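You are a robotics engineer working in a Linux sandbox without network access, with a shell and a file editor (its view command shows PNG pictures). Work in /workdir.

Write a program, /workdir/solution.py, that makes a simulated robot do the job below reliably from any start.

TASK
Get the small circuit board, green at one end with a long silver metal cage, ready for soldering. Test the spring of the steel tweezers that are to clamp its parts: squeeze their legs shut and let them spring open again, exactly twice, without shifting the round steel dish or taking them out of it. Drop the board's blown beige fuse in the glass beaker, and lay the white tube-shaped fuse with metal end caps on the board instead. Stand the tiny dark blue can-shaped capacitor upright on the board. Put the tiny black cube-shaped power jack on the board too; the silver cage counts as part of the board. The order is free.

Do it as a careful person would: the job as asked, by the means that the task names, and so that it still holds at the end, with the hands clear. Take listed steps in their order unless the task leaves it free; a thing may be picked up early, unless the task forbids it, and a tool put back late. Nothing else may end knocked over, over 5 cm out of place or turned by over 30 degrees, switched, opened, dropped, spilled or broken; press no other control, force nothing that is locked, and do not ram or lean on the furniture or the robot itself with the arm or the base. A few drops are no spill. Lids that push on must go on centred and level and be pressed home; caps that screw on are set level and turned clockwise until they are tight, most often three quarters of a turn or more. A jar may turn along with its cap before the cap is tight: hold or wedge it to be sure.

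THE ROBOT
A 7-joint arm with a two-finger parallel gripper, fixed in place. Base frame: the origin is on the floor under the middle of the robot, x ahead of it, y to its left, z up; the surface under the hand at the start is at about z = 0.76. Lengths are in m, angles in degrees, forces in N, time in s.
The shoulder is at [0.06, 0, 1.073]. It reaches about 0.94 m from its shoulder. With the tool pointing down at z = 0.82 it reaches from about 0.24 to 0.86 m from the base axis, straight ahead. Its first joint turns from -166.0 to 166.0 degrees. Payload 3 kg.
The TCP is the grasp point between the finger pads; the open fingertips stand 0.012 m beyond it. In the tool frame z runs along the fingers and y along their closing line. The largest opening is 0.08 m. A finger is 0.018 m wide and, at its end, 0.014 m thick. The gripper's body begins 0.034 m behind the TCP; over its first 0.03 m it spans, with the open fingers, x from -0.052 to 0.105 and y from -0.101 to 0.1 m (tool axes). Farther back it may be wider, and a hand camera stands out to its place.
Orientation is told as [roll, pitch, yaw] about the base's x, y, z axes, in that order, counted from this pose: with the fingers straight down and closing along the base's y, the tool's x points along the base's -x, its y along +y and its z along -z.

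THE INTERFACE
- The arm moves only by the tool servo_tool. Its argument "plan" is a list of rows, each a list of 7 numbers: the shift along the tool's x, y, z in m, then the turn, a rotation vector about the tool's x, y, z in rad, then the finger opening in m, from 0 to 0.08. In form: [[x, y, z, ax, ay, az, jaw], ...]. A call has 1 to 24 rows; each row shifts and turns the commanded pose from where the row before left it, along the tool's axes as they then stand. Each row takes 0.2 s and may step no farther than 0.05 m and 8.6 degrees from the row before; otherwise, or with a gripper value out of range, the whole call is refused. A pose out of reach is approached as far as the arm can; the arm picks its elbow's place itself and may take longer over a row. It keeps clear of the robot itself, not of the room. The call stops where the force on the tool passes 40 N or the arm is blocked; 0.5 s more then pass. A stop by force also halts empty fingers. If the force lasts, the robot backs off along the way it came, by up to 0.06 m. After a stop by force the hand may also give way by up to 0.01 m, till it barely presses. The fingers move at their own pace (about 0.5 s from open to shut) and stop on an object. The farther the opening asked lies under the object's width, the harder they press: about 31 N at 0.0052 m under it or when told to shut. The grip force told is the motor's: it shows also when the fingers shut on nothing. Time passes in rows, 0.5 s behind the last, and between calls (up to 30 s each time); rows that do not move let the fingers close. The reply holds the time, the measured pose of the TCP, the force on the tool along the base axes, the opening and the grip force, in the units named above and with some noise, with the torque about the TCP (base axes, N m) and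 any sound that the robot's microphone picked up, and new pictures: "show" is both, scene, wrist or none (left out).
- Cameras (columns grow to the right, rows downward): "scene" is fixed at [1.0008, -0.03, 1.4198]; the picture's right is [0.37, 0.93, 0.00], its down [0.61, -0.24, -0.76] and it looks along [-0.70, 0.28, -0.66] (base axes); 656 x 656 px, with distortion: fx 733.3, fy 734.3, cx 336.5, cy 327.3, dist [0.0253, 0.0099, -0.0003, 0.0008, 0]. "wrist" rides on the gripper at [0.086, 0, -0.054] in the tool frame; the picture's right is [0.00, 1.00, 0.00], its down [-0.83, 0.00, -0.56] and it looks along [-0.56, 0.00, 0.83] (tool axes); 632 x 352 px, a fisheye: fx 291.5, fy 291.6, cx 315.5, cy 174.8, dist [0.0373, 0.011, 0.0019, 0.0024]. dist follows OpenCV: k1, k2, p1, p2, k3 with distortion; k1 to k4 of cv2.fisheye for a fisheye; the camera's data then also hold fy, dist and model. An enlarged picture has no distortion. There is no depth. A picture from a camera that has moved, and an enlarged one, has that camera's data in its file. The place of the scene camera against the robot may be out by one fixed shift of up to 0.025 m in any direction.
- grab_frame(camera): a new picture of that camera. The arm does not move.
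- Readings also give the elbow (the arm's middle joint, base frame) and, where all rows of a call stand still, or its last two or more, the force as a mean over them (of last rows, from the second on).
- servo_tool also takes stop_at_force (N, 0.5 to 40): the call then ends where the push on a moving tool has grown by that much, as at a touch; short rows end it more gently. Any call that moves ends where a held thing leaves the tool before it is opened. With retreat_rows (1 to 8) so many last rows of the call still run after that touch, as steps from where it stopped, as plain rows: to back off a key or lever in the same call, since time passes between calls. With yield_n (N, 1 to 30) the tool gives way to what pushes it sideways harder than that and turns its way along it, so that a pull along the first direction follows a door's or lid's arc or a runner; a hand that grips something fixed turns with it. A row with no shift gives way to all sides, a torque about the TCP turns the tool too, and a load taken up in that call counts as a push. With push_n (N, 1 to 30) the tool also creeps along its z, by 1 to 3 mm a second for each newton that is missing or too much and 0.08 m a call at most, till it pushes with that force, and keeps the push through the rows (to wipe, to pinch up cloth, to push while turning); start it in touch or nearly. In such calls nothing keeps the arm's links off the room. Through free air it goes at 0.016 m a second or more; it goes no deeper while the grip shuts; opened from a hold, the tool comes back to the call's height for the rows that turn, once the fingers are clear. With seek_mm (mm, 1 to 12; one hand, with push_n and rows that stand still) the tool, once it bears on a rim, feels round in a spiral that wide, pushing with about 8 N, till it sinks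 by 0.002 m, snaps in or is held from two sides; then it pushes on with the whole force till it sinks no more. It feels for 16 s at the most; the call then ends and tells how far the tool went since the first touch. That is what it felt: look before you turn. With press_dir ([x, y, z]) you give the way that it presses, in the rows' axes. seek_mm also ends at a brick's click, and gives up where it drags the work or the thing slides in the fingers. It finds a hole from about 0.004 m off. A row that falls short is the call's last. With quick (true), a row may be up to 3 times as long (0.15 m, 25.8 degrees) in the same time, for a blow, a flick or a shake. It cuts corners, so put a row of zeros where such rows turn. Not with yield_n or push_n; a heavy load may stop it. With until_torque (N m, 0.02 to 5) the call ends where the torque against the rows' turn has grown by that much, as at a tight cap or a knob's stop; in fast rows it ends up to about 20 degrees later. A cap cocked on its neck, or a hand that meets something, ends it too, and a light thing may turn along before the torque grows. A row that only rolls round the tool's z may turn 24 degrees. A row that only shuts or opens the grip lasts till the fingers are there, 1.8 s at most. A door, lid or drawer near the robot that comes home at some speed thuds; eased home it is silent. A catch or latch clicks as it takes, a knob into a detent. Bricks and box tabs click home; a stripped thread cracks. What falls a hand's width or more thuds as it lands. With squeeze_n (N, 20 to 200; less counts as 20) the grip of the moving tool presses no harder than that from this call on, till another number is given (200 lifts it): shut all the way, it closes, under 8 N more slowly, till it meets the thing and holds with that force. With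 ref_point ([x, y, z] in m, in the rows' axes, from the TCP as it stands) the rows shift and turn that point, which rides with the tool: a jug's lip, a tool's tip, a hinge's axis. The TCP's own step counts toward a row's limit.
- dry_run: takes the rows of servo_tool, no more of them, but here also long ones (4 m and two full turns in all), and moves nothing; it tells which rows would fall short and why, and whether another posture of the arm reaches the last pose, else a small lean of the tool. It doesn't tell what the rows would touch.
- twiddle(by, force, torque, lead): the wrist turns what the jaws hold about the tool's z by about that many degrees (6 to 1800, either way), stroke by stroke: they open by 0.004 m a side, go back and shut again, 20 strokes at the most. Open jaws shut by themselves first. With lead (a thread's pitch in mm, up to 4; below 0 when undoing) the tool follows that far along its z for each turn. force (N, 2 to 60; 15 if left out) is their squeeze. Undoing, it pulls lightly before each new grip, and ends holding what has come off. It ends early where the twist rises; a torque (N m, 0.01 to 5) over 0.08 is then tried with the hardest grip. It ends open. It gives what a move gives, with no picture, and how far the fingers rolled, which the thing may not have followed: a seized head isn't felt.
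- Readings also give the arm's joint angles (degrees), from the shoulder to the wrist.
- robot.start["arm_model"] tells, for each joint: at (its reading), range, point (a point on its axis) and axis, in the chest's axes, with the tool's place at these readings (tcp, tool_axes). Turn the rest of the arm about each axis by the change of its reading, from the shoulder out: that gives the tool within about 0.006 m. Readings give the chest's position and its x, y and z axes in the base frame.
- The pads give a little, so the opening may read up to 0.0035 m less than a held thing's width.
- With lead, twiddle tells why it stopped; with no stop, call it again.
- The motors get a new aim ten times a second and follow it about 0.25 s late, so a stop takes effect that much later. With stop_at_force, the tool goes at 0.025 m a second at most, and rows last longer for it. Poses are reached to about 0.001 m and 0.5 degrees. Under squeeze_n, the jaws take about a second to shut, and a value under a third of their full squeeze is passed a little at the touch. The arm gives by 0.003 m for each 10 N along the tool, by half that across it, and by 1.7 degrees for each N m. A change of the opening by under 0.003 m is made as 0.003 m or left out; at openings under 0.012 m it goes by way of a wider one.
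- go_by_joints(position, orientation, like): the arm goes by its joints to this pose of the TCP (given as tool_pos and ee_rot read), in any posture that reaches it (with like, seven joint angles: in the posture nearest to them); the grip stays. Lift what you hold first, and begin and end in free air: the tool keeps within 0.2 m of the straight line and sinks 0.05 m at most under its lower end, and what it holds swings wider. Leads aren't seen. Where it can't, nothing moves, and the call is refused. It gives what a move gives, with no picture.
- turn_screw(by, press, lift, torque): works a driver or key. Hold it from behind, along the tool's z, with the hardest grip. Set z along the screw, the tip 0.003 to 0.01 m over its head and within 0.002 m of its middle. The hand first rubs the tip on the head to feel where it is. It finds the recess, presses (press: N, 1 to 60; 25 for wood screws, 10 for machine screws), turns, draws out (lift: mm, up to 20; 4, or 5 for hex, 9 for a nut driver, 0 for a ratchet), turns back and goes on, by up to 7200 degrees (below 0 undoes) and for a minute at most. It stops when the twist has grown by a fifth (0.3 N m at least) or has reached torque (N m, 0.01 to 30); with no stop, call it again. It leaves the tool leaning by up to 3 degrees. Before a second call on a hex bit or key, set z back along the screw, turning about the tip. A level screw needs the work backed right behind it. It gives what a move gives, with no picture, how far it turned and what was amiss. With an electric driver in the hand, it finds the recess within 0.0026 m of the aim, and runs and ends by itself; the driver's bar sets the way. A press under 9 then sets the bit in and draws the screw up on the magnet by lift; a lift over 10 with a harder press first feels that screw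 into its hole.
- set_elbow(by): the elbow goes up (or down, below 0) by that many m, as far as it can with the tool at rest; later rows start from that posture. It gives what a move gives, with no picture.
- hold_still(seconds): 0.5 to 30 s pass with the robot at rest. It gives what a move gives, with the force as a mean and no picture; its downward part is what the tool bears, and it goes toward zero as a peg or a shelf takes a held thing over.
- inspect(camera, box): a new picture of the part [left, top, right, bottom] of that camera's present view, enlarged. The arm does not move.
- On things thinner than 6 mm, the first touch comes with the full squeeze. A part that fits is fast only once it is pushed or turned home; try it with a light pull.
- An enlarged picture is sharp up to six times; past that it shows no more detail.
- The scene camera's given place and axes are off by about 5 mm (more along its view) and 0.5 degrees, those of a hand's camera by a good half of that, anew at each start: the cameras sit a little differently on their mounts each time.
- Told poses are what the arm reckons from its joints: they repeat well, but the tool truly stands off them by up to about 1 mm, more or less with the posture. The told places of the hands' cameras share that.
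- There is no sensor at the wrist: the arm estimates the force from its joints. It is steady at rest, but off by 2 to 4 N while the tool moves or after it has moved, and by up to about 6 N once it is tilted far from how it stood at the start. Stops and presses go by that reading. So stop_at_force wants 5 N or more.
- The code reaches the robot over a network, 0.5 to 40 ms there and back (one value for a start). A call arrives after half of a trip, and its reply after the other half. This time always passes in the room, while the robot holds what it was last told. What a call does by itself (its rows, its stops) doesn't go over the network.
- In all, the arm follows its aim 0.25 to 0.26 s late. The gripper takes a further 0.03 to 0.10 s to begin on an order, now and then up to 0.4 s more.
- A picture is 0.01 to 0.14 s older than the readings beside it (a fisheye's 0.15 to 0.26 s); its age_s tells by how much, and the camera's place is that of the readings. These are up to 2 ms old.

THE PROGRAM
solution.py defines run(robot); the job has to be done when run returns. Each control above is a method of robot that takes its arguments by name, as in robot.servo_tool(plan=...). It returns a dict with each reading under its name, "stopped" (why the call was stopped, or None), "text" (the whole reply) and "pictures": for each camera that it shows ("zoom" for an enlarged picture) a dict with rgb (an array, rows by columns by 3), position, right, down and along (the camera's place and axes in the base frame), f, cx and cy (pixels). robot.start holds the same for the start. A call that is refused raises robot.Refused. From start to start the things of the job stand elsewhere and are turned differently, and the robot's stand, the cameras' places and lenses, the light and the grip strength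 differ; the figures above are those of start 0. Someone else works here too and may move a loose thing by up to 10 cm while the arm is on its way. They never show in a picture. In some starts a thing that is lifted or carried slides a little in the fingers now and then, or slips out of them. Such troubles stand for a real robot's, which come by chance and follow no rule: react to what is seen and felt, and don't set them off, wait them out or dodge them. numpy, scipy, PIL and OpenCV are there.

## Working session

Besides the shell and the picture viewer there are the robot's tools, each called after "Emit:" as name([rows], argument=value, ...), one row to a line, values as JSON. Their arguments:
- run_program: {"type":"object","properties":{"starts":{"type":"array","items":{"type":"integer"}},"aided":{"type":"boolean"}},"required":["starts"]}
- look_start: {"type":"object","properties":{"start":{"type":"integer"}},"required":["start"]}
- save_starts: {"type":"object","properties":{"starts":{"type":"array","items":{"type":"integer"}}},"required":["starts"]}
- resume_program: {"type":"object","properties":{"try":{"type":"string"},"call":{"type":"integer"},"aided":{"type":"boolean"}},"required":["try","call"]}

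Start 0 reads:
clock: 0.0
tool_pos: [0.3436, 0.3424, 1.1302]
ee_rot: [0.0, 0.0, 0.0]
wrist_force: [0.0, 0.0, 0.0]
moment: [0.0, 0.0, 0.0]
opening: 0.0799
grasp_force: 0.2
joint angles: [49.5, -20.2, 0.8, 131.2, 0.3, 69.0, 50.1]
elbow: [0.039, -0.0232, 1.3979]
chest position: [0.0001, 0.0001, 1.0729]
chest axes: [[1.0, 0.0, 0.0], [0.0, 1.0, 0.0], [0.0, 0.0, 1.0]]
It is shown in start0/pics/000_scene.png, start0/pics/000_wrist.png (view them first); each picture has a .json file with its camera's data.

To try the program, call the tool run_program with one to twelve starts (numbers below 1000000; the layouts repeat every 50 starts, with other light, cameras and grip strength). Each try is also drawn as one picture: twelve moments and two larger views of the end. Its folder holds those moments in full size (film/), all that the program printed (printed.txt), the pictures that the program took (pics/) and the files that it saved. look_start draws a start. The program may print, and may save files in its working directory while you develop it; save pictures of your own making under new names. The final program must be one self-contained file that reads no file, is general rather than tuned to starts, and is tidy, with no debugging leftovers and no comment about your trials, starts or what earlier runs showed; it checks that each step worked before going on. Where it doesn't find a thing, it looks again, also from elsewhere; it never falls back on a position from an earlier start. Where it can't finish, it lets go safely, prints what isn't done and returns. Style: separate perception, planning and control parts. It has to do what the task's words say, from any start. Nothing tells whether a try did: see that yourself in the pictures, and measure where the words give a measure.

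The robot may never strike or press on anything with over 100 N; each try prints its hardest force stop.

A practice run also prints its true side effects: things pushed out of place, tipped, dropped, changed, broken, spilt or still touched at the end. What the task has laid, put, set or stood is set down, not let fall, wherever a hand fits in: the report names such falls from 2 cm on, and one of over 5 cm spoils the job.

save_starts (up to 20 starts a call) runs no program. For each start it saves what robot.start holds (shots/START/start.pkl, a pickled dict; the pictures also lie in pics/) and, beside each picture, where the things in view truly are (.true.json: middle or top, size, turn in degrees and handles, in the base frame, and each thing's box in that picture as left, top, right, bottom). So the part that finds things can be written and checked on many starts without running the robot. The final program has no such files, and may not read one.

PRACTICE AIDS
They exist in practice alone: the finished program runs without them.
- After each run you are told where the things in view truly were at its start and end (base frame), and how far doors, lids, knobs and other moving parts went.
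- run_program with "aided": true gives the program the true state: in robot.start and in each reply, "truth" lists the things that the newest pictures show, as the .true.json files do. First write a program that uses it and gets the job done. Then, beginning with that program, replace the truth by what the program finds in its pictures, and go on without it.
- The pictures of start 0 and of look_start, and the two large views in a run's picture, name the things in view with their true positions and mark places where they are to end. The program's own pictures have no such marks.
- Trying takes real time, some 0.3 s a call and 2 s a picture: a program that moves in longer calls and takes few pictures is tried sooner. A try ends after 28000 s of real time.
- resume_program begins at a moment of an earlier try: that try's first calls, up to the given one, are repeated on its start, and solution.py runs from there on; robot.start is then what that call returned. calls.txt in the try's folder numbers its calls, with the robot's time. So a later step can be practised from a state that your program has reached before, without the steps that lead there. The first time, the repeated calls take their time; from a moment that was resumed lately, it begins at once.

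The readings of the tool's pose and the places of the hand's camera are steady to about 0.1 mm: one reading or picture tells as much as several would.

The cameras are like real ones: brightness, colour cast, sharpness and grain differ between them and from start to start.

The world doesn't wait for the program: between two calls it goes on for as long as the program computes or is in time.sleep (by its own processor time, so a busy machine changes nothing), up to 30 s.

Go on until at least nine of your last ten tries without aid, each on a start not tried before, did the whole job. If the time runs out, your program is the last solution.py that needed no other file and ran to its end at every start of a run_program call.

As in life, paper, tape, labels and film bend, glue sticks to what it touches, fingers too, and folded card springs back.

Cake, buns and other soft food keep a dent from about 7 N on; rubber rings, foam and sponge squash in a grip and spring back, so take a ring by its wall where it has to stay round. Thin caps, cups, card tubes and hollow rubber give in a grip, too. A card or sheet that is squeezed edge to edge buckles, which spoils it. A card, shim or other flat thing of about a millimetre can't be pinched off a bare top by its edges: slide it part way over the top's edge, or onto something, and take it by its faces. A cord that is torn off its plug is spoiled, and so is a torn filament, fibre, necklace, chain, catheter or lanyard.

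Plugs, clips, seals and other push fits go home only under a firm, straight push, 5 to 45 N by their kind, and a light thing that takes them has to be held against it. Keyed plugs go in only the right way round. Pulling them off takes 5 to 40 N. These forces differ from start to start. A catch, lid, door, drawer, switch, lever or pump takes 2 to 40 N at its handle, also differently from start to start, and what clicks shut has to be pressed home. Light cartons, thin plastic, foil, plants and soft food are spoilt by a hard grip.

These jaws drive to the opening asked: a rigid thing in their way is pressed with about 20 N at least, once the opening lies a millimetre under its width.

```bash
cd /workdir; ls -laR . | head -50; cat start0/pics/*.json; nproc; free -g; python3 -c "import cv2, numpy, scipy; print(cv2.__version__, numpy.__version__, scipy.__version__)"; pip list 2>/dev/null
```

```text
.:
total 16
drwxr-xr-x  4 agent agent 4096 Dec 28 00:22 .
drwxr-xr-x 22 root  root  4096 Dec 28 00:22 ..
drwxr-xr-x  2 agent agent 4096 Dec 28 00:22 pics
drwxr-xr-x  3 agent agent 4096 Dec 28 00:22 start0

./pics:
total 8
drwxr-xr-x 2 agent agent 4096 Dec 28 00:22 .
drwxr-xr-x 4 agent agent 4096 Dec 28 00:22 ..

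./start0:
total 12
drwxr-xr-x 3 agent agent 4096 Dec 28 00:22 .
drwxr-xr-x 4 agent agent 4096 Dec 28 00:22 ..
drwxr-xr-x 2 agent agent 4096 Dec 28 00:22 pics

./start0/pics:
total 932
drwxr-xr-x 2 agent agent   4096 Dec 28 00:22 .
drwxr-xr-x 3 agent agent   4096 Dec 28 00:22 ..
-rw-r--r-- 1 agent agent    272 Jan  1  1970 000_scene.json
-rw-r--r-- 1 agent agent 566722 Jan  1  1970 000_scene.png
-rw-r--r-- 1 agent agent    267 Jan  1  1970 000_wrist.json
-rw-r--r-- 1 agent agent 367930 Jan  1  1970 000_wrist.png
{"position": [1.0008, -0.03, 1.4198], "right": [0.366, 0.9306, 0.0], "down": [0.6096, -0.2397, -0.7556], "along": [-0.7032, 0.2765, -0.655], "f": 733.3, "cx": 336.5, "cy": 327.3, "fy": 734.3, "dist": [0.0253, 0.0099, -0.0003, 0.0008, 0], "model": "radial", "age_s": 0.065}{"position": [0.2568, 0.3423, 1.185], "right": [-0.0, 1.0, -0.0015], "down": [0.8268, 0.0008, 0.5626], "along": [0.5626, -0.0012, -0.8268], "f": 291.5, "cx": 315.5, "cy": 174.8, "fy": 291.6, "dist": [0.0373, 0.011, 0.0019, 0.0024], "model": "fisheye", "age_s": 0.247}2
               total        used        free      shared  buff/cache   available
Mem:               3           0           3           0           0           3
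Swap:              0           0           0
4.12.0 2.3.5 1.16.1
```

View /workdir/start0/pics/000_scene.png

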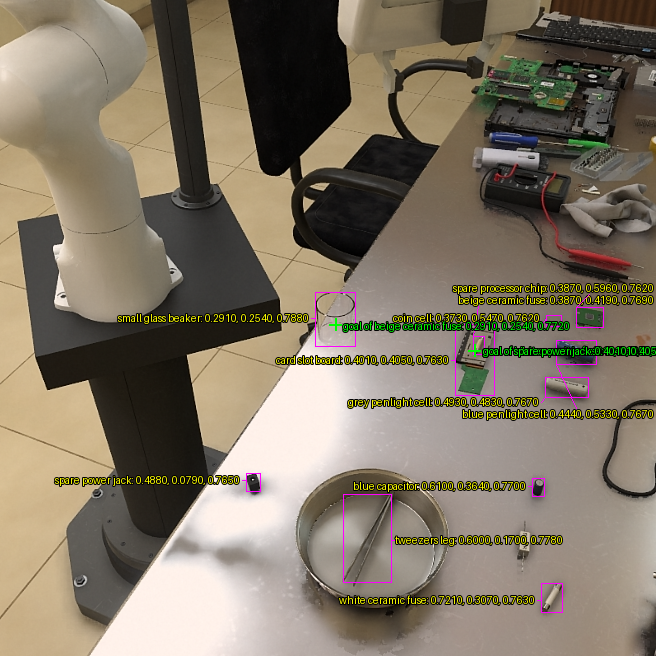

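View /workdir/start0/pics/000_wrist.png

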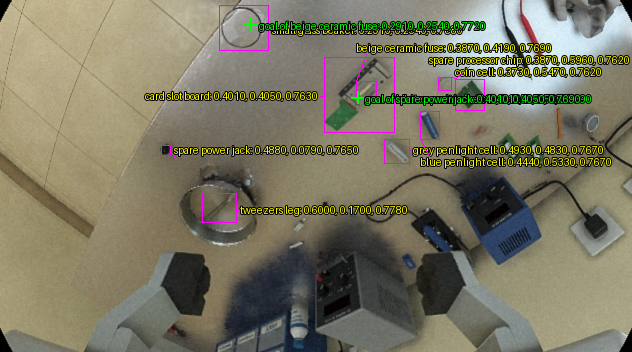

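Emit:
save_starts(starts=[0,1,2,3,4,5,6,7,8,9,10,11,12,13,14,15,16,17,18,19])

```text
shots/0: start.pkl, pics/000_scene.true.json, pics/000_wrist.true.json
shots/1: start.pkl, pics/000_scene.true.json, pics/000_wrist.true.json
shots/2: start.pkl, pics/000_scene.true.json, pics/000_wrist.true.json
shots/3: start.pkl, pics/000_scene.true.json, pics/000_wrist.true.json
shots/4: start.pkl, pics/000_scene.true.json, pics/000_wrist.true.json
shots/5: start.pkl, pics/000_scene.true.json, pics/000_wrist.true.json
shots/6: start.pkl, pics/000_scene.true.json, pics/000_wrist.true.json
shots/7: start.pkl, pics/000_scene.true.json, pics/000_wrist.true.json
shots/8: start.pkl, pics/000_scene.true.json, pics/000_wrist.true.json
shots/9: start.pkl, pics/000_scene.true.json, pics/000_wrist.true.json
shots/10: start.pkl, pics/000_scene.true.json, pics/000_wrist.true.json
shots/11: start.pkl, pics/000_scene.true.json, pics/000_wrist.true.json
shots/12: start.pkl, pics/000_scene.true.json, pics/000_wrist.true.json
shots/13: start.pkl, pics/000_scene.true.json, pics/000_wrist.true.json
shots/14: start.pkl, pics/000_scene.true.json, pics/000_wrist.true.json
shots/15: start.pkl, pics/000_scene.true.json, pics/000_wrist.true.json
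shots/16: start.pkl, pics/000_scene.true.json, pics/000_wrist.true.json
shots/17: start.pkl, pics/000_scene.true.json, pics/000_wrist.true.json
shots/18: start.pkl, pics/000_scene.true.json, pics/000_wrist.true.json
shots/19: start.pkl, pics/000_scene.true.json, pics/000_wrist.true.json
```

```bash
cd /workdir; ls shots/0 shots/0/pics; cat shots/0/pics/000_scene.true.json; echo; cat shots/0/pics/000_wrist.true.json; python3 -c "
import pickle
d=pickle.load(open('shots/0/start.pkl','rb'))
for k,v in d.items():
    if k=='pictures':
        for c,p in v.items(): print(c,{kk:(vv if kk!='rgb' else vv.shape) for kk,vv in p.items()})
    else: print(k,v)
"
```

```text
shots/0:
pics
start.pkl

shots/0/pics:
000_scene.json
000_scene.png
000_scene.true.json
000_wrist.json
000_wrist.png
000_wrist.true.json
{"time_s": 0.0, "things": [{"name": "tweezers leg", "centre": [0.6, 0.17, 0.778], "moves": "turns", "axis": [0.0, 0.0, 1.0], "pivot": [0.568, 0.207, 0.778], "now": -0.0, "shut_open": [0.0, 5.0], "box": [343, 494, 391, 582]}, {"name": "beige ceramic fuse", "centre": [0.387, 0.419, 0.769], "size": [0.032, 0.006, 0.006], "yaw": -45.0, "tilt": 0, "foot_top_z": [0.766, 0.772], "box": [473, 336, 484, 354]}, {"name": "small glass beaker", "centre": [0.291, 0.254, 0.788], "size": [0.052, 0.051, 0.055], "yaw": -23.0, "tilt": 0, "foot_top_z": [0.76, 0.815], "box": [315, 292, 355, 346]}, {"name": "blue capacitor", "centre": [0.61, 0.364, 0.77], "size": [0.01, 0.01, 0.021], "yaw": -43.0, "tilt": 0, "foot_top_z": [0.76, 0.781], "box": [532, 478, 544, 496]}, {"name": "card slot board", "centre": [0.401, 0.405, 0.763], "size": [0.126, 0.048, 0.006], "yaw": -45.0, "tilt": 0, "foot_top_z": [0.76, 0.766], "box": [455, 324, 494, 395]}, {"name": "white ceramic fuse", "centre": [0.721, 0.307, 0.763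], "size": [0.032, 0.006, 0.006], "yaw": 120.0, "tilt": 0, "foot_top_z": [0.76, 0.766], "box": [541, 583, 562, 612]}, {"name": "spare power jack", "centre": [0.488, 0.079, 0.765], "size": [0.011, 0.014, 0.011], "yaw": 89.0, "tilt": 0, "foot_top_z": [0.76, 0.771], "box": [246, 473, 260, 491]}, {"name": "grey penlight cell", "centre": [0.493, 0.483, 0.767], "size": [0.05, 0.014, 0.014], "yaw": 49.0, "tilt": 0, "foot_top_z": [0.76, 0.774], "box": [545, 377, 588, 397]}, {"name": "blue penlight cell", "centre": [0.444, 0.533, 0.767], "size": [0.05, 0.014, 0.014], "yaw": 35.0, "tilt": 0, "foot_top_z": [0.76, 0.774], "box": [556, 340, 596, 364]}, {"name": "coin cell", "centre": [0.373, 0.547, 0.762], "size": [0.02, 0.02, 0.003], "yaw": -45.0, "tilt": 0, "foot_top_z": [0.76, 0.763], "box": [546, 315, 561, 326]}, {"name": "spare processor chip", "centre": [0.387, 0.596, 0.762], "size": [0.035, 0.035, 0.004], "yaw": -39.0, "tilt": 0, "foot_top_z": [0.76, 0.764], "box": [576, 307, 603, 327]}]}
{"time_s": 0.0, "things": [{"name": "tweezers leg", "centre": [0.6, 0.17, 0.778], "moves": "turns", "axis": [0.0, 0.0, 1.0], "pivot": [0.568, 0.207, 0.778], "now": -0.0, "shut_open": [0.0, 5.0], "box": [202, 193, 236, 222]}, {"name": "beige ceramic fuse", "centre": [0.387, 0.419, 0.769], "size": [0.032, 0.006, 0.006], "yaw": -45.0, "tilt": 0, "foot_top_z": [0.766, 0.772], "box": [356, 81, 376, 98]}, {"name": "small glass beaker", "centre": [0.291, 0.254, 0.788], "size": [0.052, 0.051, 0.055], "yaw": -23.0, "tilt": 0, "foot_top_z": [0.76, 0.815], "box": [219, 5, 268, 50]}, {"name": "blue capacitor", "centre": [0.61, 0.364, 0.77], "size": [0.01, 0.01, 0.021], "yaw": -43.0, "tilt": 0, "foot_top_z": [0.76, 0.781]}, {"name": "card slot board", "centre": [0.401, 0.405, 0.763], "size": [0.126, 0.048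, 0.006], "yaw": -45.0, "tilt": 0, "foot_top_z": [0.76, 0.766], "box": [324, 57, 394, 132]}, {"name": "white ceramic fuse", "centre": [0.721, 0.307, 0.763], "size": [0.032, 0.006, 0.006], "yaw": 120.0, "tilt": 0, "foot_top_z": [0.76, 0.766]}, {"name": "spare power jack", "centre": [0.488, 0.079, 0.765], "size": [0.011, 0.014, 0.011], "yaw": 89.0, "tilt": 0, "foot_top_z": [0.76, 0.771], "box": [161, 145, 170, 155]}, {"name": "grey penlight cell", "centre": [0.493, 0.483, 0.767], "size": [0.05, 0.014, 0.014], "yaw": 49.0, "tilt": 0, "foot_top_z": [0.76, 0.774], "box": [384, 139, 409, 163]}, {"name": "blue penlight cell", "centre": [0.444, 0.533, 0.767], "size": [0.05, 0.014, 0.014], "yaw": 35.0, "tilt": 0, "foot_top_z": [0.76, 0.774], "box": [420, 111, 439, 139]}, {"name": "coin cell", "centre": [0.373, 0.547, 0.762], "size": [0.02, 0.02, 0.003], "yaw": -45.0, "tilt": 0, "foot_top_z": [0.76, 0.763], "box": [438, 77, 451, 90]}, {"name": "spare processor chip", "centre": [0.387, 0.596, 0.762], "size": [0.035, 0.035, 0.004], "yaw": -39.0, "tilt": 0, "foot_top_z": [0.76, 0.764], "box": [455, 79, 484, 110]}]}stopped None
text clock: 0.0
tool_pos: [0.3436, 0.3424, 1.1302]
ee_rot: [0.0, 0.0, 0.0]
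wrist_force: [0.0, 0.0, 0.0]
moment: [0.0, 0.0, 0.0]
opening: 0.0799
grasp_force: 0.2
joint angles: [49.5, -20.2, 0.8, 131.2, 0.3, 69.0, 50.1]
elbow: [0.039, -0.0232, 1.3979]
chest position: [0.0001, 0.0001, 1.0729]
chest axes: [[1.0, 0.0, 0.0], [0.0, 1.0, 0.0], [0.0, 0.0, 1.0]]
clock 0.0
tool_pos [0.3436, 0.3424, 1.1302]
ee_rot [0.0, 0.0, 0.0]
wrist_force [0.0, 0.0, 0.0]
moment [0.0, 0.0, 0.0]
opening 0.0799
grasp_force 0.2
joint angles [49.5, -20.2, 0.8, 131.2, 0.3, 69.0, 50.1]
elbow [0.039, -0.0232, 1.3979]
chest position [0.0001, 0.0001, 1.0729]
chest axes [[1.0, 0.0, 0.0], [0.0, 1.0, 0.0], [0.0, 0.0, 1.0]]
scene {'position': array([ 1.0008, -0.03  ,  1.4198]), 'right': array([0.366 , 0.9306, 0.    ]), 'down': array([ 0.6096, -0.2397, -0.7556]), 'along': array([-0.7032,  0.2765, -0.655 ]), 'f': 733.3, 'cx': 336.5, 'cy': 327.3, 'fy': 734.3, 'dist': array([ 0.0253,  0.0099, -0.0003,  0.0008,  0.    ]), 'model': 'radial', 'age_s': 0.065, 'rgb': (656, 656, 3)}
wrist {'position': array([0.2568, 0.3423, 1.185 ]), 'right': array([-0.    ,  1.    , -0.0015]), 'down': array([8.268e-01, 8.000e-04, 5.626e-01]), 'along': array([ 0.5626, -0.0012, -0.8268]), 'f': 291.5, 'cx': 315.5, 'cy': 174.8, 'fy': 291.6, 'dist': array([0.0373, 0.011 , 0.0019, 0.0024]), 'model': 'fisheye', 'age_s': 0.247, 'rgb': (352, 632, 3)}
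arm_model {'at': [49.49, -20.15, 0.77, 131.17, 0.29, 68.99, 50.11], 'range': [[-164.0, 164.0], [-99.0, 99.0], [-164.0, 164.0], [6.0, 174.0], [-164.0, 164.0], [-33.0, 179.0], [-209.0, 119.0]], 'point': [[0.06, 0.0, 0.0], [0.06, 0.0, 0.0], [-0.0107, -0.0828, 0.2967], [0.0387, -0.0232, 0.3251], [0.2872, 0.2749, 0.2643], [0.2872, 0.2749, 0.2643], [0.3437, 0.3424, 0.1573]], 'axis': [[0.0, 0.0, 1.0], [-0.7603, 0.6495, 0.0], [-0.2238, -0.2619, 0.9388], [-0.7685, 0.6398, -0.0047], [0.5986, 0.7163, -0.3587], [-0.7673, 0.6412, 0.0001], [-0.0002, -0.0001, -1.0]], 'slides': [False, False, False, False, False, False, False], 'tcp': [0.3436, 0.3424, 0.0573], 'tool_axes': [[-1.0, -0.0001, 0.0002], [-0.0001, 1.0, -0.0001], [-0.0002, -0.0001, -1.0]]}
```

View /workdir/shots/0/pics/000_scene.png

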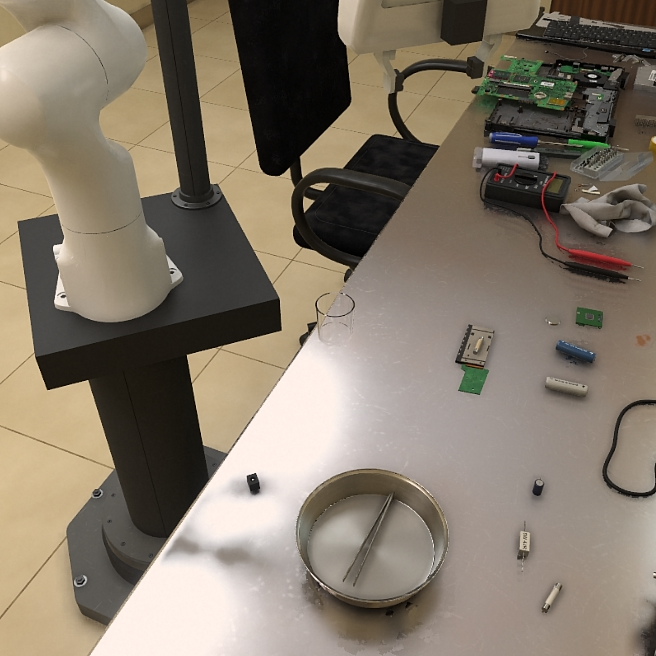

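```bash
cd /workdir; mkdir -p v; cat > tools.py <<'E'
import json,pickle,numpy as np,cv2
def load(s): return pickle.load(open(f'shots/{s}/start.pkl','rb'))
def truth(s,c='scene'): return {t['name']:t for t in json.load(open(f'shots/{s}/pics/000_{c}.true.json'))['things']}
def tile(ims,n):
    h=max(i.shape[0] for i in ims);w=max(i.shape[1] for i in ims)
    ims=[cv2.copyMakeBorder(i,0,h-i.shape[0],0,w-i.shape[1],cv2.BORDER_CONSTANT) for i in ims]
    while len(ims)%n: ims.append(np.zeros_like(ims[0]))
    return np.vstack([np.hstack(ims[i:i+n]) for i in range(0,len(ims),n)])
E
python3 -c "
from tools import *
for k in range(2):
  ims=[cv2.imread(f'shots/{s}/pics/000_scene.png') for s in range(1+k*6,7+k*6)]
  cv2.imwrite(f'v/sc{k}.png',tile(ims,3))
ims=[cv2.imread(f'shots/{s}/pics/000_wrist.png') for s in range(0,12)]
cv2.imwrite(f'v/wr.png',tile(ims,3))
for s in range(20):
  d=load(s);t=truth(s);t.update(truth(s,'wrist'))
  print(s,d['tool_pos'],d['ee_rot'],d['chest position'],d['pictures']['scene']['position'],d['pictures']['scene']['along'],d['pictures']['scene']['f'],d['pictures']['wrist']['f'])
  for n,v in t.items(): print('   ',n,v['centre'],v.get('size'),v.get('yaw'),v.get('tilt'),v.get('pivot',''),v.get('shut_open',''))
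" > v/list.txt; head -150 v/list.txt
```

```text
0 [0.3436, 0.3424, 1.1302] [0.0, 0.0, 0.0] [0.0001, 0.0001, 1.0729] [ 1.0008 -0.03    1.4198] [-0.7032  0.2765 -0.655 ] 733.3 291.5
    tweezers leg [0.6, 0.17, 0.778] None None None [0.568, 0.207, 0.778] [0.0, 5.0]
    beige ceramic fuse [0.387, 0.419, 0.769] [0.032, 0.006, 0.006] -45.0 0  
    small glass beaker [0.291, 0.254, 0.788] [0.052, 0.051, 0.055] -23.0 0  
    blue capacitor [0.61, 0.364, 0.77] [0.01, 0.01, 0.021] -43.0 0  
    card slot board [0.401, 0.405, 0.763] [0.126, 0.048, 0.006] -45.0 0  
    white ceramic fuse [0.721, 0.307, 0.763] [0.032, 0.006, 0.006] 120.0 0  
    spare power jack [0.488, 0.079, 0.765] [0.011, 0.014, 0.011] 89.0 0  
    grey penlight cell [0.493, 0.483, 0.767] [0.05, 0.014, 0.014] 49.0 0  
    blue penlight cell [0.444, 0.533, 0.767] [0.05, 0.014, 0.014] 35.0 0  
    coin cell [0.373, 0.547, 0.762] [0.02, 0.02, 0.003] -45.0 0  
    spare processor chip [0.387, 0.596, 0.762] [0.035, 0.035, 0.004] -39.0 0  
1 [0.512, -0.1465, 1.1354] [0.0, 0.0, 0.0] [-0.0002, -0.0001, 1.0731] [0.8829 0.4023 1.6358] [-0.5209 -0.3056 -0.7971] 670.8 291.5
    tweezers leg [0.66, 0.11, 0.778] None None None [0.628, 0.147, 0.778] [0.0, 5.0]
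    beige ceramic fuse [0.447, 0.359, 0.769] [0.032, 0.006, 0.006] -45.0 0  
    small glass beaker [0.192, 0.346, 0.788] [0.052, 0.051, 0.055] -58.0 0  
    blue capacitor [0.657, 0.303, 0.77] [0.01, 0.01, 0.021] 101.0 0  
    card slot board [0.461, 0.345, 0.763] [0.126, 0.048, 0.006] -45.0 0  
    white ceramic fuse [0.479, 0.418, 0.763] [0.032, 0.006, 0.006] -166.0 0  
    spare power jack [0.608, 0.249, 0.765] [0.011, 0.014, 0.011] 105.0 0  
2 [0.339, -0.3466, 1.1032] [0.0, 0.0, 0.0] [0.0001, 0.0, 1.0731] [ 0.7736 -0.6896  1.4743] [-0.3234  0.6927 -0.6447] 669.7 291.5
    tweezers leg [0.544, -0.224, 0.778] None None None [0.548, -0.175, 0.778] [0.0, 5.0]
    beige ceramic fuse [0.57, 0.103, 0.769] [0.032, 0.006, 0.006] -90.0 0  
    small glass beaker [0.375, 0.088, 0.788] [0.052, 0.051, 0.055] 83.0 0  
    blue capacitor [0.747, -0.134, 0.77] [0.01, 0.01, 0.021] 47.0 0  
    card slot board [0.57, 0.083, 0.763] [0.126, 0.048, 0.006] -90.0 0  
    white ceramic fuse [0.816, 0.136, 0.763] [0.032, 0.006, 0.006] 105.0 0  
    spare power jack [0.448, -0.156, 0.765] [0.011, 0.014, 0.011] -46.0 0  
    steel parts dish [0.55, -0.237, 0.781] [0.15, 0.146, 0.042] -90.0 0  
    steel tweezers [0.55, -0.226, 0.778] [0.118, 0.008, 0.006] -92.0 0  
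3 [0.4403, 0.0871, 1.082] [0.0, 0.0, 0.1] [0.0, 0.0001, 1.0729] [0.2015 0.8832 1.4033] [ 0.1984 -0.7252 -0.6594] 726.7 291.5
    tweezers leg [0.581, 0.189, 0.778] None None None [0.549, 0.226, 0.778] [0.0, 5.0]
    beige ceramic fuse [0.368, 0.438, 0.769] [0.032, 0.006, 0.006] -45.0 0  
    small glass beaker [0.204, 0.343, 0.788] [0.052, 0.051, 0.055] -82.0 0  
    blue capacitor [0.614, 0.295, 0.77] [0.01, 0.01, 0.021] 66.0 0  
    card slot board [0.382, 0.424, 0.763] [0.126, 0.048, 0.006] -45.0 0  
    white ceramic fuse [0.462, 0.586, 0.763] [0.032, 0.006, 0.006] 159.0 0  
    spare power jack [0.326, 0.23, 0.765] [0.011, 0.014, 0.011] 93.0 0  
    steel tweezers [0.586, 0.192, 0.778] [0.118, 0.008, 0.006] -47.0 0  
    steel parts dish [0.594, 0.184, 0.781] [0.15, 0.146, 0.042] -45.0 0  
    power resistor [0.643, 0.332, 0.765] [0.061, 0.01, 0.01] -35.0 0  
4 [0.3998, 0.3925, 1.0496] [0.1, -0.1, 0.1] [0.0002, -0.0001, 1.0729] [ 0.7738 -0.2494  1.4002] [-0.4169  0.5844 -0.6962] 749.1 291.5
    tweezers leg [0.69, 0.08, 0.778] None None None [0.658, 0.118, 0.778] [0.0, 5.0]
    beige ceramic fuse [0.477, 0.33, 0.769] [0.032, 0.006, 0.006] -45.0 0  
    small glass beaker [0.326, 0.46, 0.788] [0.052, 0.051, 0.055] -152.0 0  
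    blue capacitor [0.627, 0.35, 0.77] [0.01, 0.01, 0.021] 123.0 0  
    card slot board [0.491, 0.315, 0.763] [0.126, 0.048, 0.006] -45.0 0  
    white ceramic fuse [0.663, 0.414, 0.763] [0.032, 0.006, 0.006] -27.0 0  
    spare power jack [0.451, 0.209, 0.765] [0.011, 0.014, 0.011] -19.0 0  
    coin cell [0.462, 0.457, 0.762] [0.02, 0.02, 0.003] -45.0 0  
    blue penlight cell [0.533, 0.443, 0.767] [0.05, 0.014, 0.014] 35.0 0  
    spare processor chip [0.477, 0.506, 0.762] [0.035, 0.035, 0.004] -39.0 0  
    grey penlight cell [0.583, 0.393, 0.767] [0.05, 0.014, 0.014] 49.0 0  
    soldering iron cord [0.528, 0.599, 0.766] None None None  
    supply volts knob [0.691, 0.472, 0.826] None None None [0.691, 0.472, 0.826] [0.0, 270.0]
    supply power switch [0.679, 0.478, 0.784] None None None [0.687, 0.486, 0.787] [0.0, 40.0]
    supply current limit knob [0.731, 0.433, 0.826] None None None [0.731, 0.433, 0.826] [0.0, 270.0]
    soldering iron [0.636, 0.693, 0.793] [0.18, 0.018, 0.018] -135.0 0  
5 [0.2414, 0.3965, 1.0567] [0.0, 0.0, 0.1] [-0.0001, -0.0001, 1.073] [ 0.6862 -0.1861  1.4675] [-0.3679  0.5486 -0.7507] 760.6 291.5
    tweezers leg [0.648, 0.122, 0.778] None None None [0.616, 0.16, 0.778] [0.0, 5.0]
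    beige ceramic fuse [0.435, 0.371, 0.769] [0.032, 0.006, 0.006] -45.0 0  
    small glass beaker [0.457, 0.207, 0.788] [0.052, 0.051, 0.055] 128.0 0  
    blue capacitor [0.572, 0.304, 0.77] [0.01, 0.01, 0.021] -98.0 0  
    card slot board [0.449, 0.357, 0.763] [0.126, 0.048, 0.006] -45.0 0  
    white ceramic fuse [0.552, 0.34, 0.763] [0.032, 0.006, 0.006] 25.0 0  
    spare power jack [0.434, 0.262, 0.765] [0.011, 0.014, 0.011] -105.0 0  
    coin cell [0.421, 0.499, 0.762] [0.02, 0.02, 0.003] -45.0 0  
    spare processor chip [0.435, 0.548, 0.762] [0.035, 0.035, 0.004] -39.0 0  
    blue penlight cell [0.491, 0.485, 0.767] [0.05, 0.014, 0.014] 35.0 0  
    grey penlight cell [0.541, 0.435, 0.767] [0.05, 0.014, 0.014] 49.0 0  
    black test probe [0.238, 0.746, 0.765] [0.11, 0.01, 0.01] -136.0 0  
6 [0.4783, 0.0827, 1.0571] [0.0, 0.0, 0.0] [-0.0, 0.0001, 1.0731] [0.1395 0.8582 1.3328] [ 0.3251 -0.7714 -0.547 ] 683.2 291.5
    tweezers leg [0.658, 0.112, 0.778] None None None [0.627, 0.149, 0.778] [0.0, 5.0]
    beige ceramic fuse [0.445, 0.361, 0.769] [0.032, 0.006, 0.006] -45.0 0  
    small glass beaker [0.363, 0.49, 0.788] [0.052, 0.051, 0.055] 26.0 0  
    blue capacitor [0.598, 0.397, 0.77] [0.01, 0.01, 0.021] -102.0 0  
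    card slot board [0.46, 0.346, 0.763] [0.126, 0.048, 0.006] -45.0 0  
    white ceramic fuse [0.718, 0.344, 0.763] [0.032, 0.006, 0.006] 93.0 0  
    spare power jack [0.349, 0.226, 0.765] [0.011, 0.014, 0.011] -150.0 0  
    steel tweezers [0.664, 0.114, 0.778] [0.118, 0.008, 0.006] -47.0 0  
    steel parts dish [0.672, 0.106, 0.781] [0.15, 0.146, 0.042] -45.0 0  
    power resistor [0.721, 0.255, 0.765] [0.061, 0.01, 0.01] -35.0 0  
7 [0.536, -0.0559, 1.102] [0.0, 0.0, 0.0] [0.0, -0.0002, 1.0731] [ 0.4564 -0.7192  1.3998] [ 0.0078  0.7735 -0.6337] 755.0 291.5
    tweezers leg [0.502, -0.287, 0.778] None None None [0.506, -0.238, 0.778] [0.0, 5.0]
    beige ceramic fuse [0.528, 0.04, 0.769] [0.032, 0.006, 0.006] -90.0 0  
    small glass beaker [0.447, -0.005, 0.788] [0.052, 0.051, 0.055] -45.0 0  
    blue capacitor [0.639, -0.141, 0.77] [0.01, 0.01, 0.021] -94.0 0  
    card slot board [0.528, 0.02, 0.763] [0.126, 0.048, 0.006] -90.0 0  
    white ceramic fuse [0.713, -0.263, 0.763] [0.032, 0.006, 0.006] -54.0 0  
    spare power jack [0.453, -0.155, 0.765] [0.011, 0.014, 0.011] -21.0 0  
    grey penlight cell [0.648, 0.01, 0.767] [0.05, 0.014, 0.014] 4.0 0  
    blue penlight cell [0.648, 0.08, 0.767] [0.05, 0.014, 0.014] -10.0 0  
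    steel tweezers [0.508, -0.289, 0.778] [0.118, 0.008, 0.006] -92.0 0  
    power resistor [0.648, -0.23, 0.765] [0.061, 0.01, 0.01] -80.0 0  
    coin cell [0.608, 0.14, 0.762] [0.02, 0.02, 0.003] -90.0 0  
    steel parts dish [0.508, -0.3, 0.781] [0.15, 0.146, 0.042] -90.0 0  
    spare processor chip [0.653, 0.165, 0.762] [0.035, 0.035, 0.004] -84.0 0  
    supply volts knob [0.823, -0.205, 0.826] None None None [0.823, -0.205, 0.826] [0.0, 270.0]
    soldering iron cord [0.797, 0.0, 0.766] None None None  
8 [0.4097, 0.0855, 1.1187] [0.0, 0.0, 0.0] [-0.0001, -0.0, 1.073] [0.0591 0.6755 1.3308] [ 0.5952 -0.5887 -0.5469] 792.4 291.5
    tweezers leg [0.744, 0.097, 0.778] None None None [0.712, 0.134, 0.778] [0.0, 5.0]
    beige ceramic fuse [0.531, 0.346, 0.769] [0.032, 0.006, 0.006] -45.0 0  
    small glass beaker [0.376, 0.363, 0.788] [0.052, 0.051, 0.055] -21.0 0  
    blue capacitor [0.711, 0.301, 0.77] [0.01, 0.01, 0.021] -22.0 0  
    card slot board [0.545, 0.332, 0.763] [0.126, 0.048, 0.006] -45.0 0  
    white ceramic fuse [0.823, 0.16, 0.763] [0.032, 0.006, 0.006] -55.0 0  
    spare power jack [0.628, 0.216, 0.765] [0.011, 0.014, 0.011] -88.0 0  
9 [0.5417, -0.0737, 1.1145] [0.0, 0.0, 0.0] [0.0002, 0.0001, 1.073] [1.1258 0.1647 1.4385] [-0.7537 -0.006  -0.6571] 732.7 291.5
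    tweezers leg [0.559, 0.211, 0.778] None None None [0.527, 0.248, 0.778] [0.0, 5.0]
    beige ceramic fuse [0.346, 0.46, 0.769] [0.032, 0.006, 0.006] -45.0 0  
    small glass beaker [0.341, 0.307, 0.788] [0.052, 0.051, 0.055] -110.0 0  
    blue capacitor [0.687, 0.263, 0.77] [0.01, 0.01, 0.021] -143.0 0  
    card slot board [0.36, 0.446, 0.763] [0.126, 0.048, 0.006] -45.0 0  
    white ceramic fuse [0.712, 0.375, 0.763] [0.032, 0.006, 0.006] -172.0 0  
    spare power jack [0.46, 0.392, 0.765] [0.011, 0.014, 0.011] 168.0 0  
    steel parts dish [0.572, 0.206, 0.781] [0.15, 0.146, 0.042] -45.0 0  
    steel tweezers [0.564, 0.214, 0.778] [0.118, 0.008, 0.006] -47.0 0  
10 [0.3523, -0.321, 1.0692] [0.0, 0.0, 0.0] [0.0001, 0.0001, 1.0729] [ 0.852  -0.488   1.5998] [-0.3274  0.3685 -0.8701] 661.3 291.5
    tweezers leg [0.544, -0.372, 0.778] None None None [0.548, -0.323, 0.778] [0.0, 5.0]
    beige ceramic fuse [0.57, -0.045, 0.769] [0.032, 0.006, 0.006] -90.0 0  
    small glass beaker [0.602, 0.153, 0.788] [0.052, 0.051, 0.055] -105.0 0  
    blue capacitor [0.787, -0.387, 0.77] [0.01, 0.01, 0.021] 122.0 0  
    card slot board [0.57, -0.065, 0.763] [0.126, 0.048, 0.006] -90.0 0  
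    white ceramic fuse [0.781, -0.323, 0.763] [0.032, 0.006, 0.006] 116.0 0  
    spare power jack [0.599, -0.245, 0.765] [0.011, 0.014, 0.011] -148.0 0  
    steel tweezers [0.55, -0.374, 0.778] [0.118, 0.008, 0.006] -92.0 0  
    steel parts dish [0.55, -0.385, 0.781] [0.15, 0.146, 0.042] -90.0 0  
11 [0.3545, 0.3314, 1.0478] [-0.1, 0.0, -0.1] [-0.0002, 0.0, 1.0731] [0.8377 0.1116 1.4911] [-0.623   0.3054 -0.7201] 700.3 291.5
    tweezers leg [0.482, 0.288, 0.778] None None None [0.451, 0.325, 0.778] [0.0, 5.0]
    beige ceramic fuse [0.269, 0.537, 0.769] [0.032, 0.006, 0.006] -45.0 0  
    small glass beaker [0.28, 0.345, 0.788] [0.052, 0.051, 0.055] -109.0 0  
    blue capacitor [0.494, 0.455, 0.77] [0.01, 0.01, 0.021] 112.0 0  
    card slot board [0.284, 0.523, 0.763] [0.126, 0.048, 0.006] -45.0 0  
    white ceramic fuse [0.452, 0.68, 0.763] [0.032, 0.006, 0.006] -12.0 0  
    spare power jack [0.19, 0.392, 0.765] [0.011, 0.014, 0.011] 110.0 0  
    steel tweezers [0.488, 0.29, 0.778] [0.118, 0.008, 0.006] -47.0 0  
    steel parts dish [0.496, 0.282, 0.781] [0.15, 0.146, 0.042] -45.0 0  
    power resistor [0.545, 0.431, 0.765] [0.061, 0.01, 0.01] -35.0 0  
    grey penlight cell [0.376, 0.6, 0.767] [0.05, 0.014, 0.014] 49.0 0  
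    blue penlight cell [0.326, 0.65, 0.767] [0.05, 0.014, 0.014] 35.0 0  
    soldering iron cord [0.528, 0.599, 0.766] None None None  
    supply volts knob [0.691, 0.472, 0.826] None None None [0.691, 0.472, 0.826] [0.0, 270.0]
    supply power switch [0.679, 0.478, 0.784] None None None [0.687, 0.486, 0.787] [0.0, 40.0]
    supply current limit knob [0.731, 0.433, 0.826] None None None [0.731, 0.433, 0.826] [0.0, 270.0]
12 [0.4952, 0.0724, 1.1155] [0.0, 0.0, 0.0] [-0.0, -0.0, 1.0729] [0.0386 0.7971 1.3414] [ 0.5436 -0.6381 -0.5452] 788.9 291.5
    tweezers leg [0.662, 0.108, 0.778] None None None [0.63, 0.145, 0.778] [0.0, 5.0]
    beige ceramic fuse [0.449, 0.357, 0.769] [0.032, 0.006, 0.006] -45.0 0  
    small glass beaker [0.283, 0.416, 0.788] [0.052, 0.051, 0.055] 73.0 0  
    blue capacitor [0.688, 0.421, 0.77] [0.01, 0.01, 0.021] -168.0 0  
    card slot board [0.463, 0.343, 0.763] [0.126, 0.048, 0.006] -45.0 0  
```

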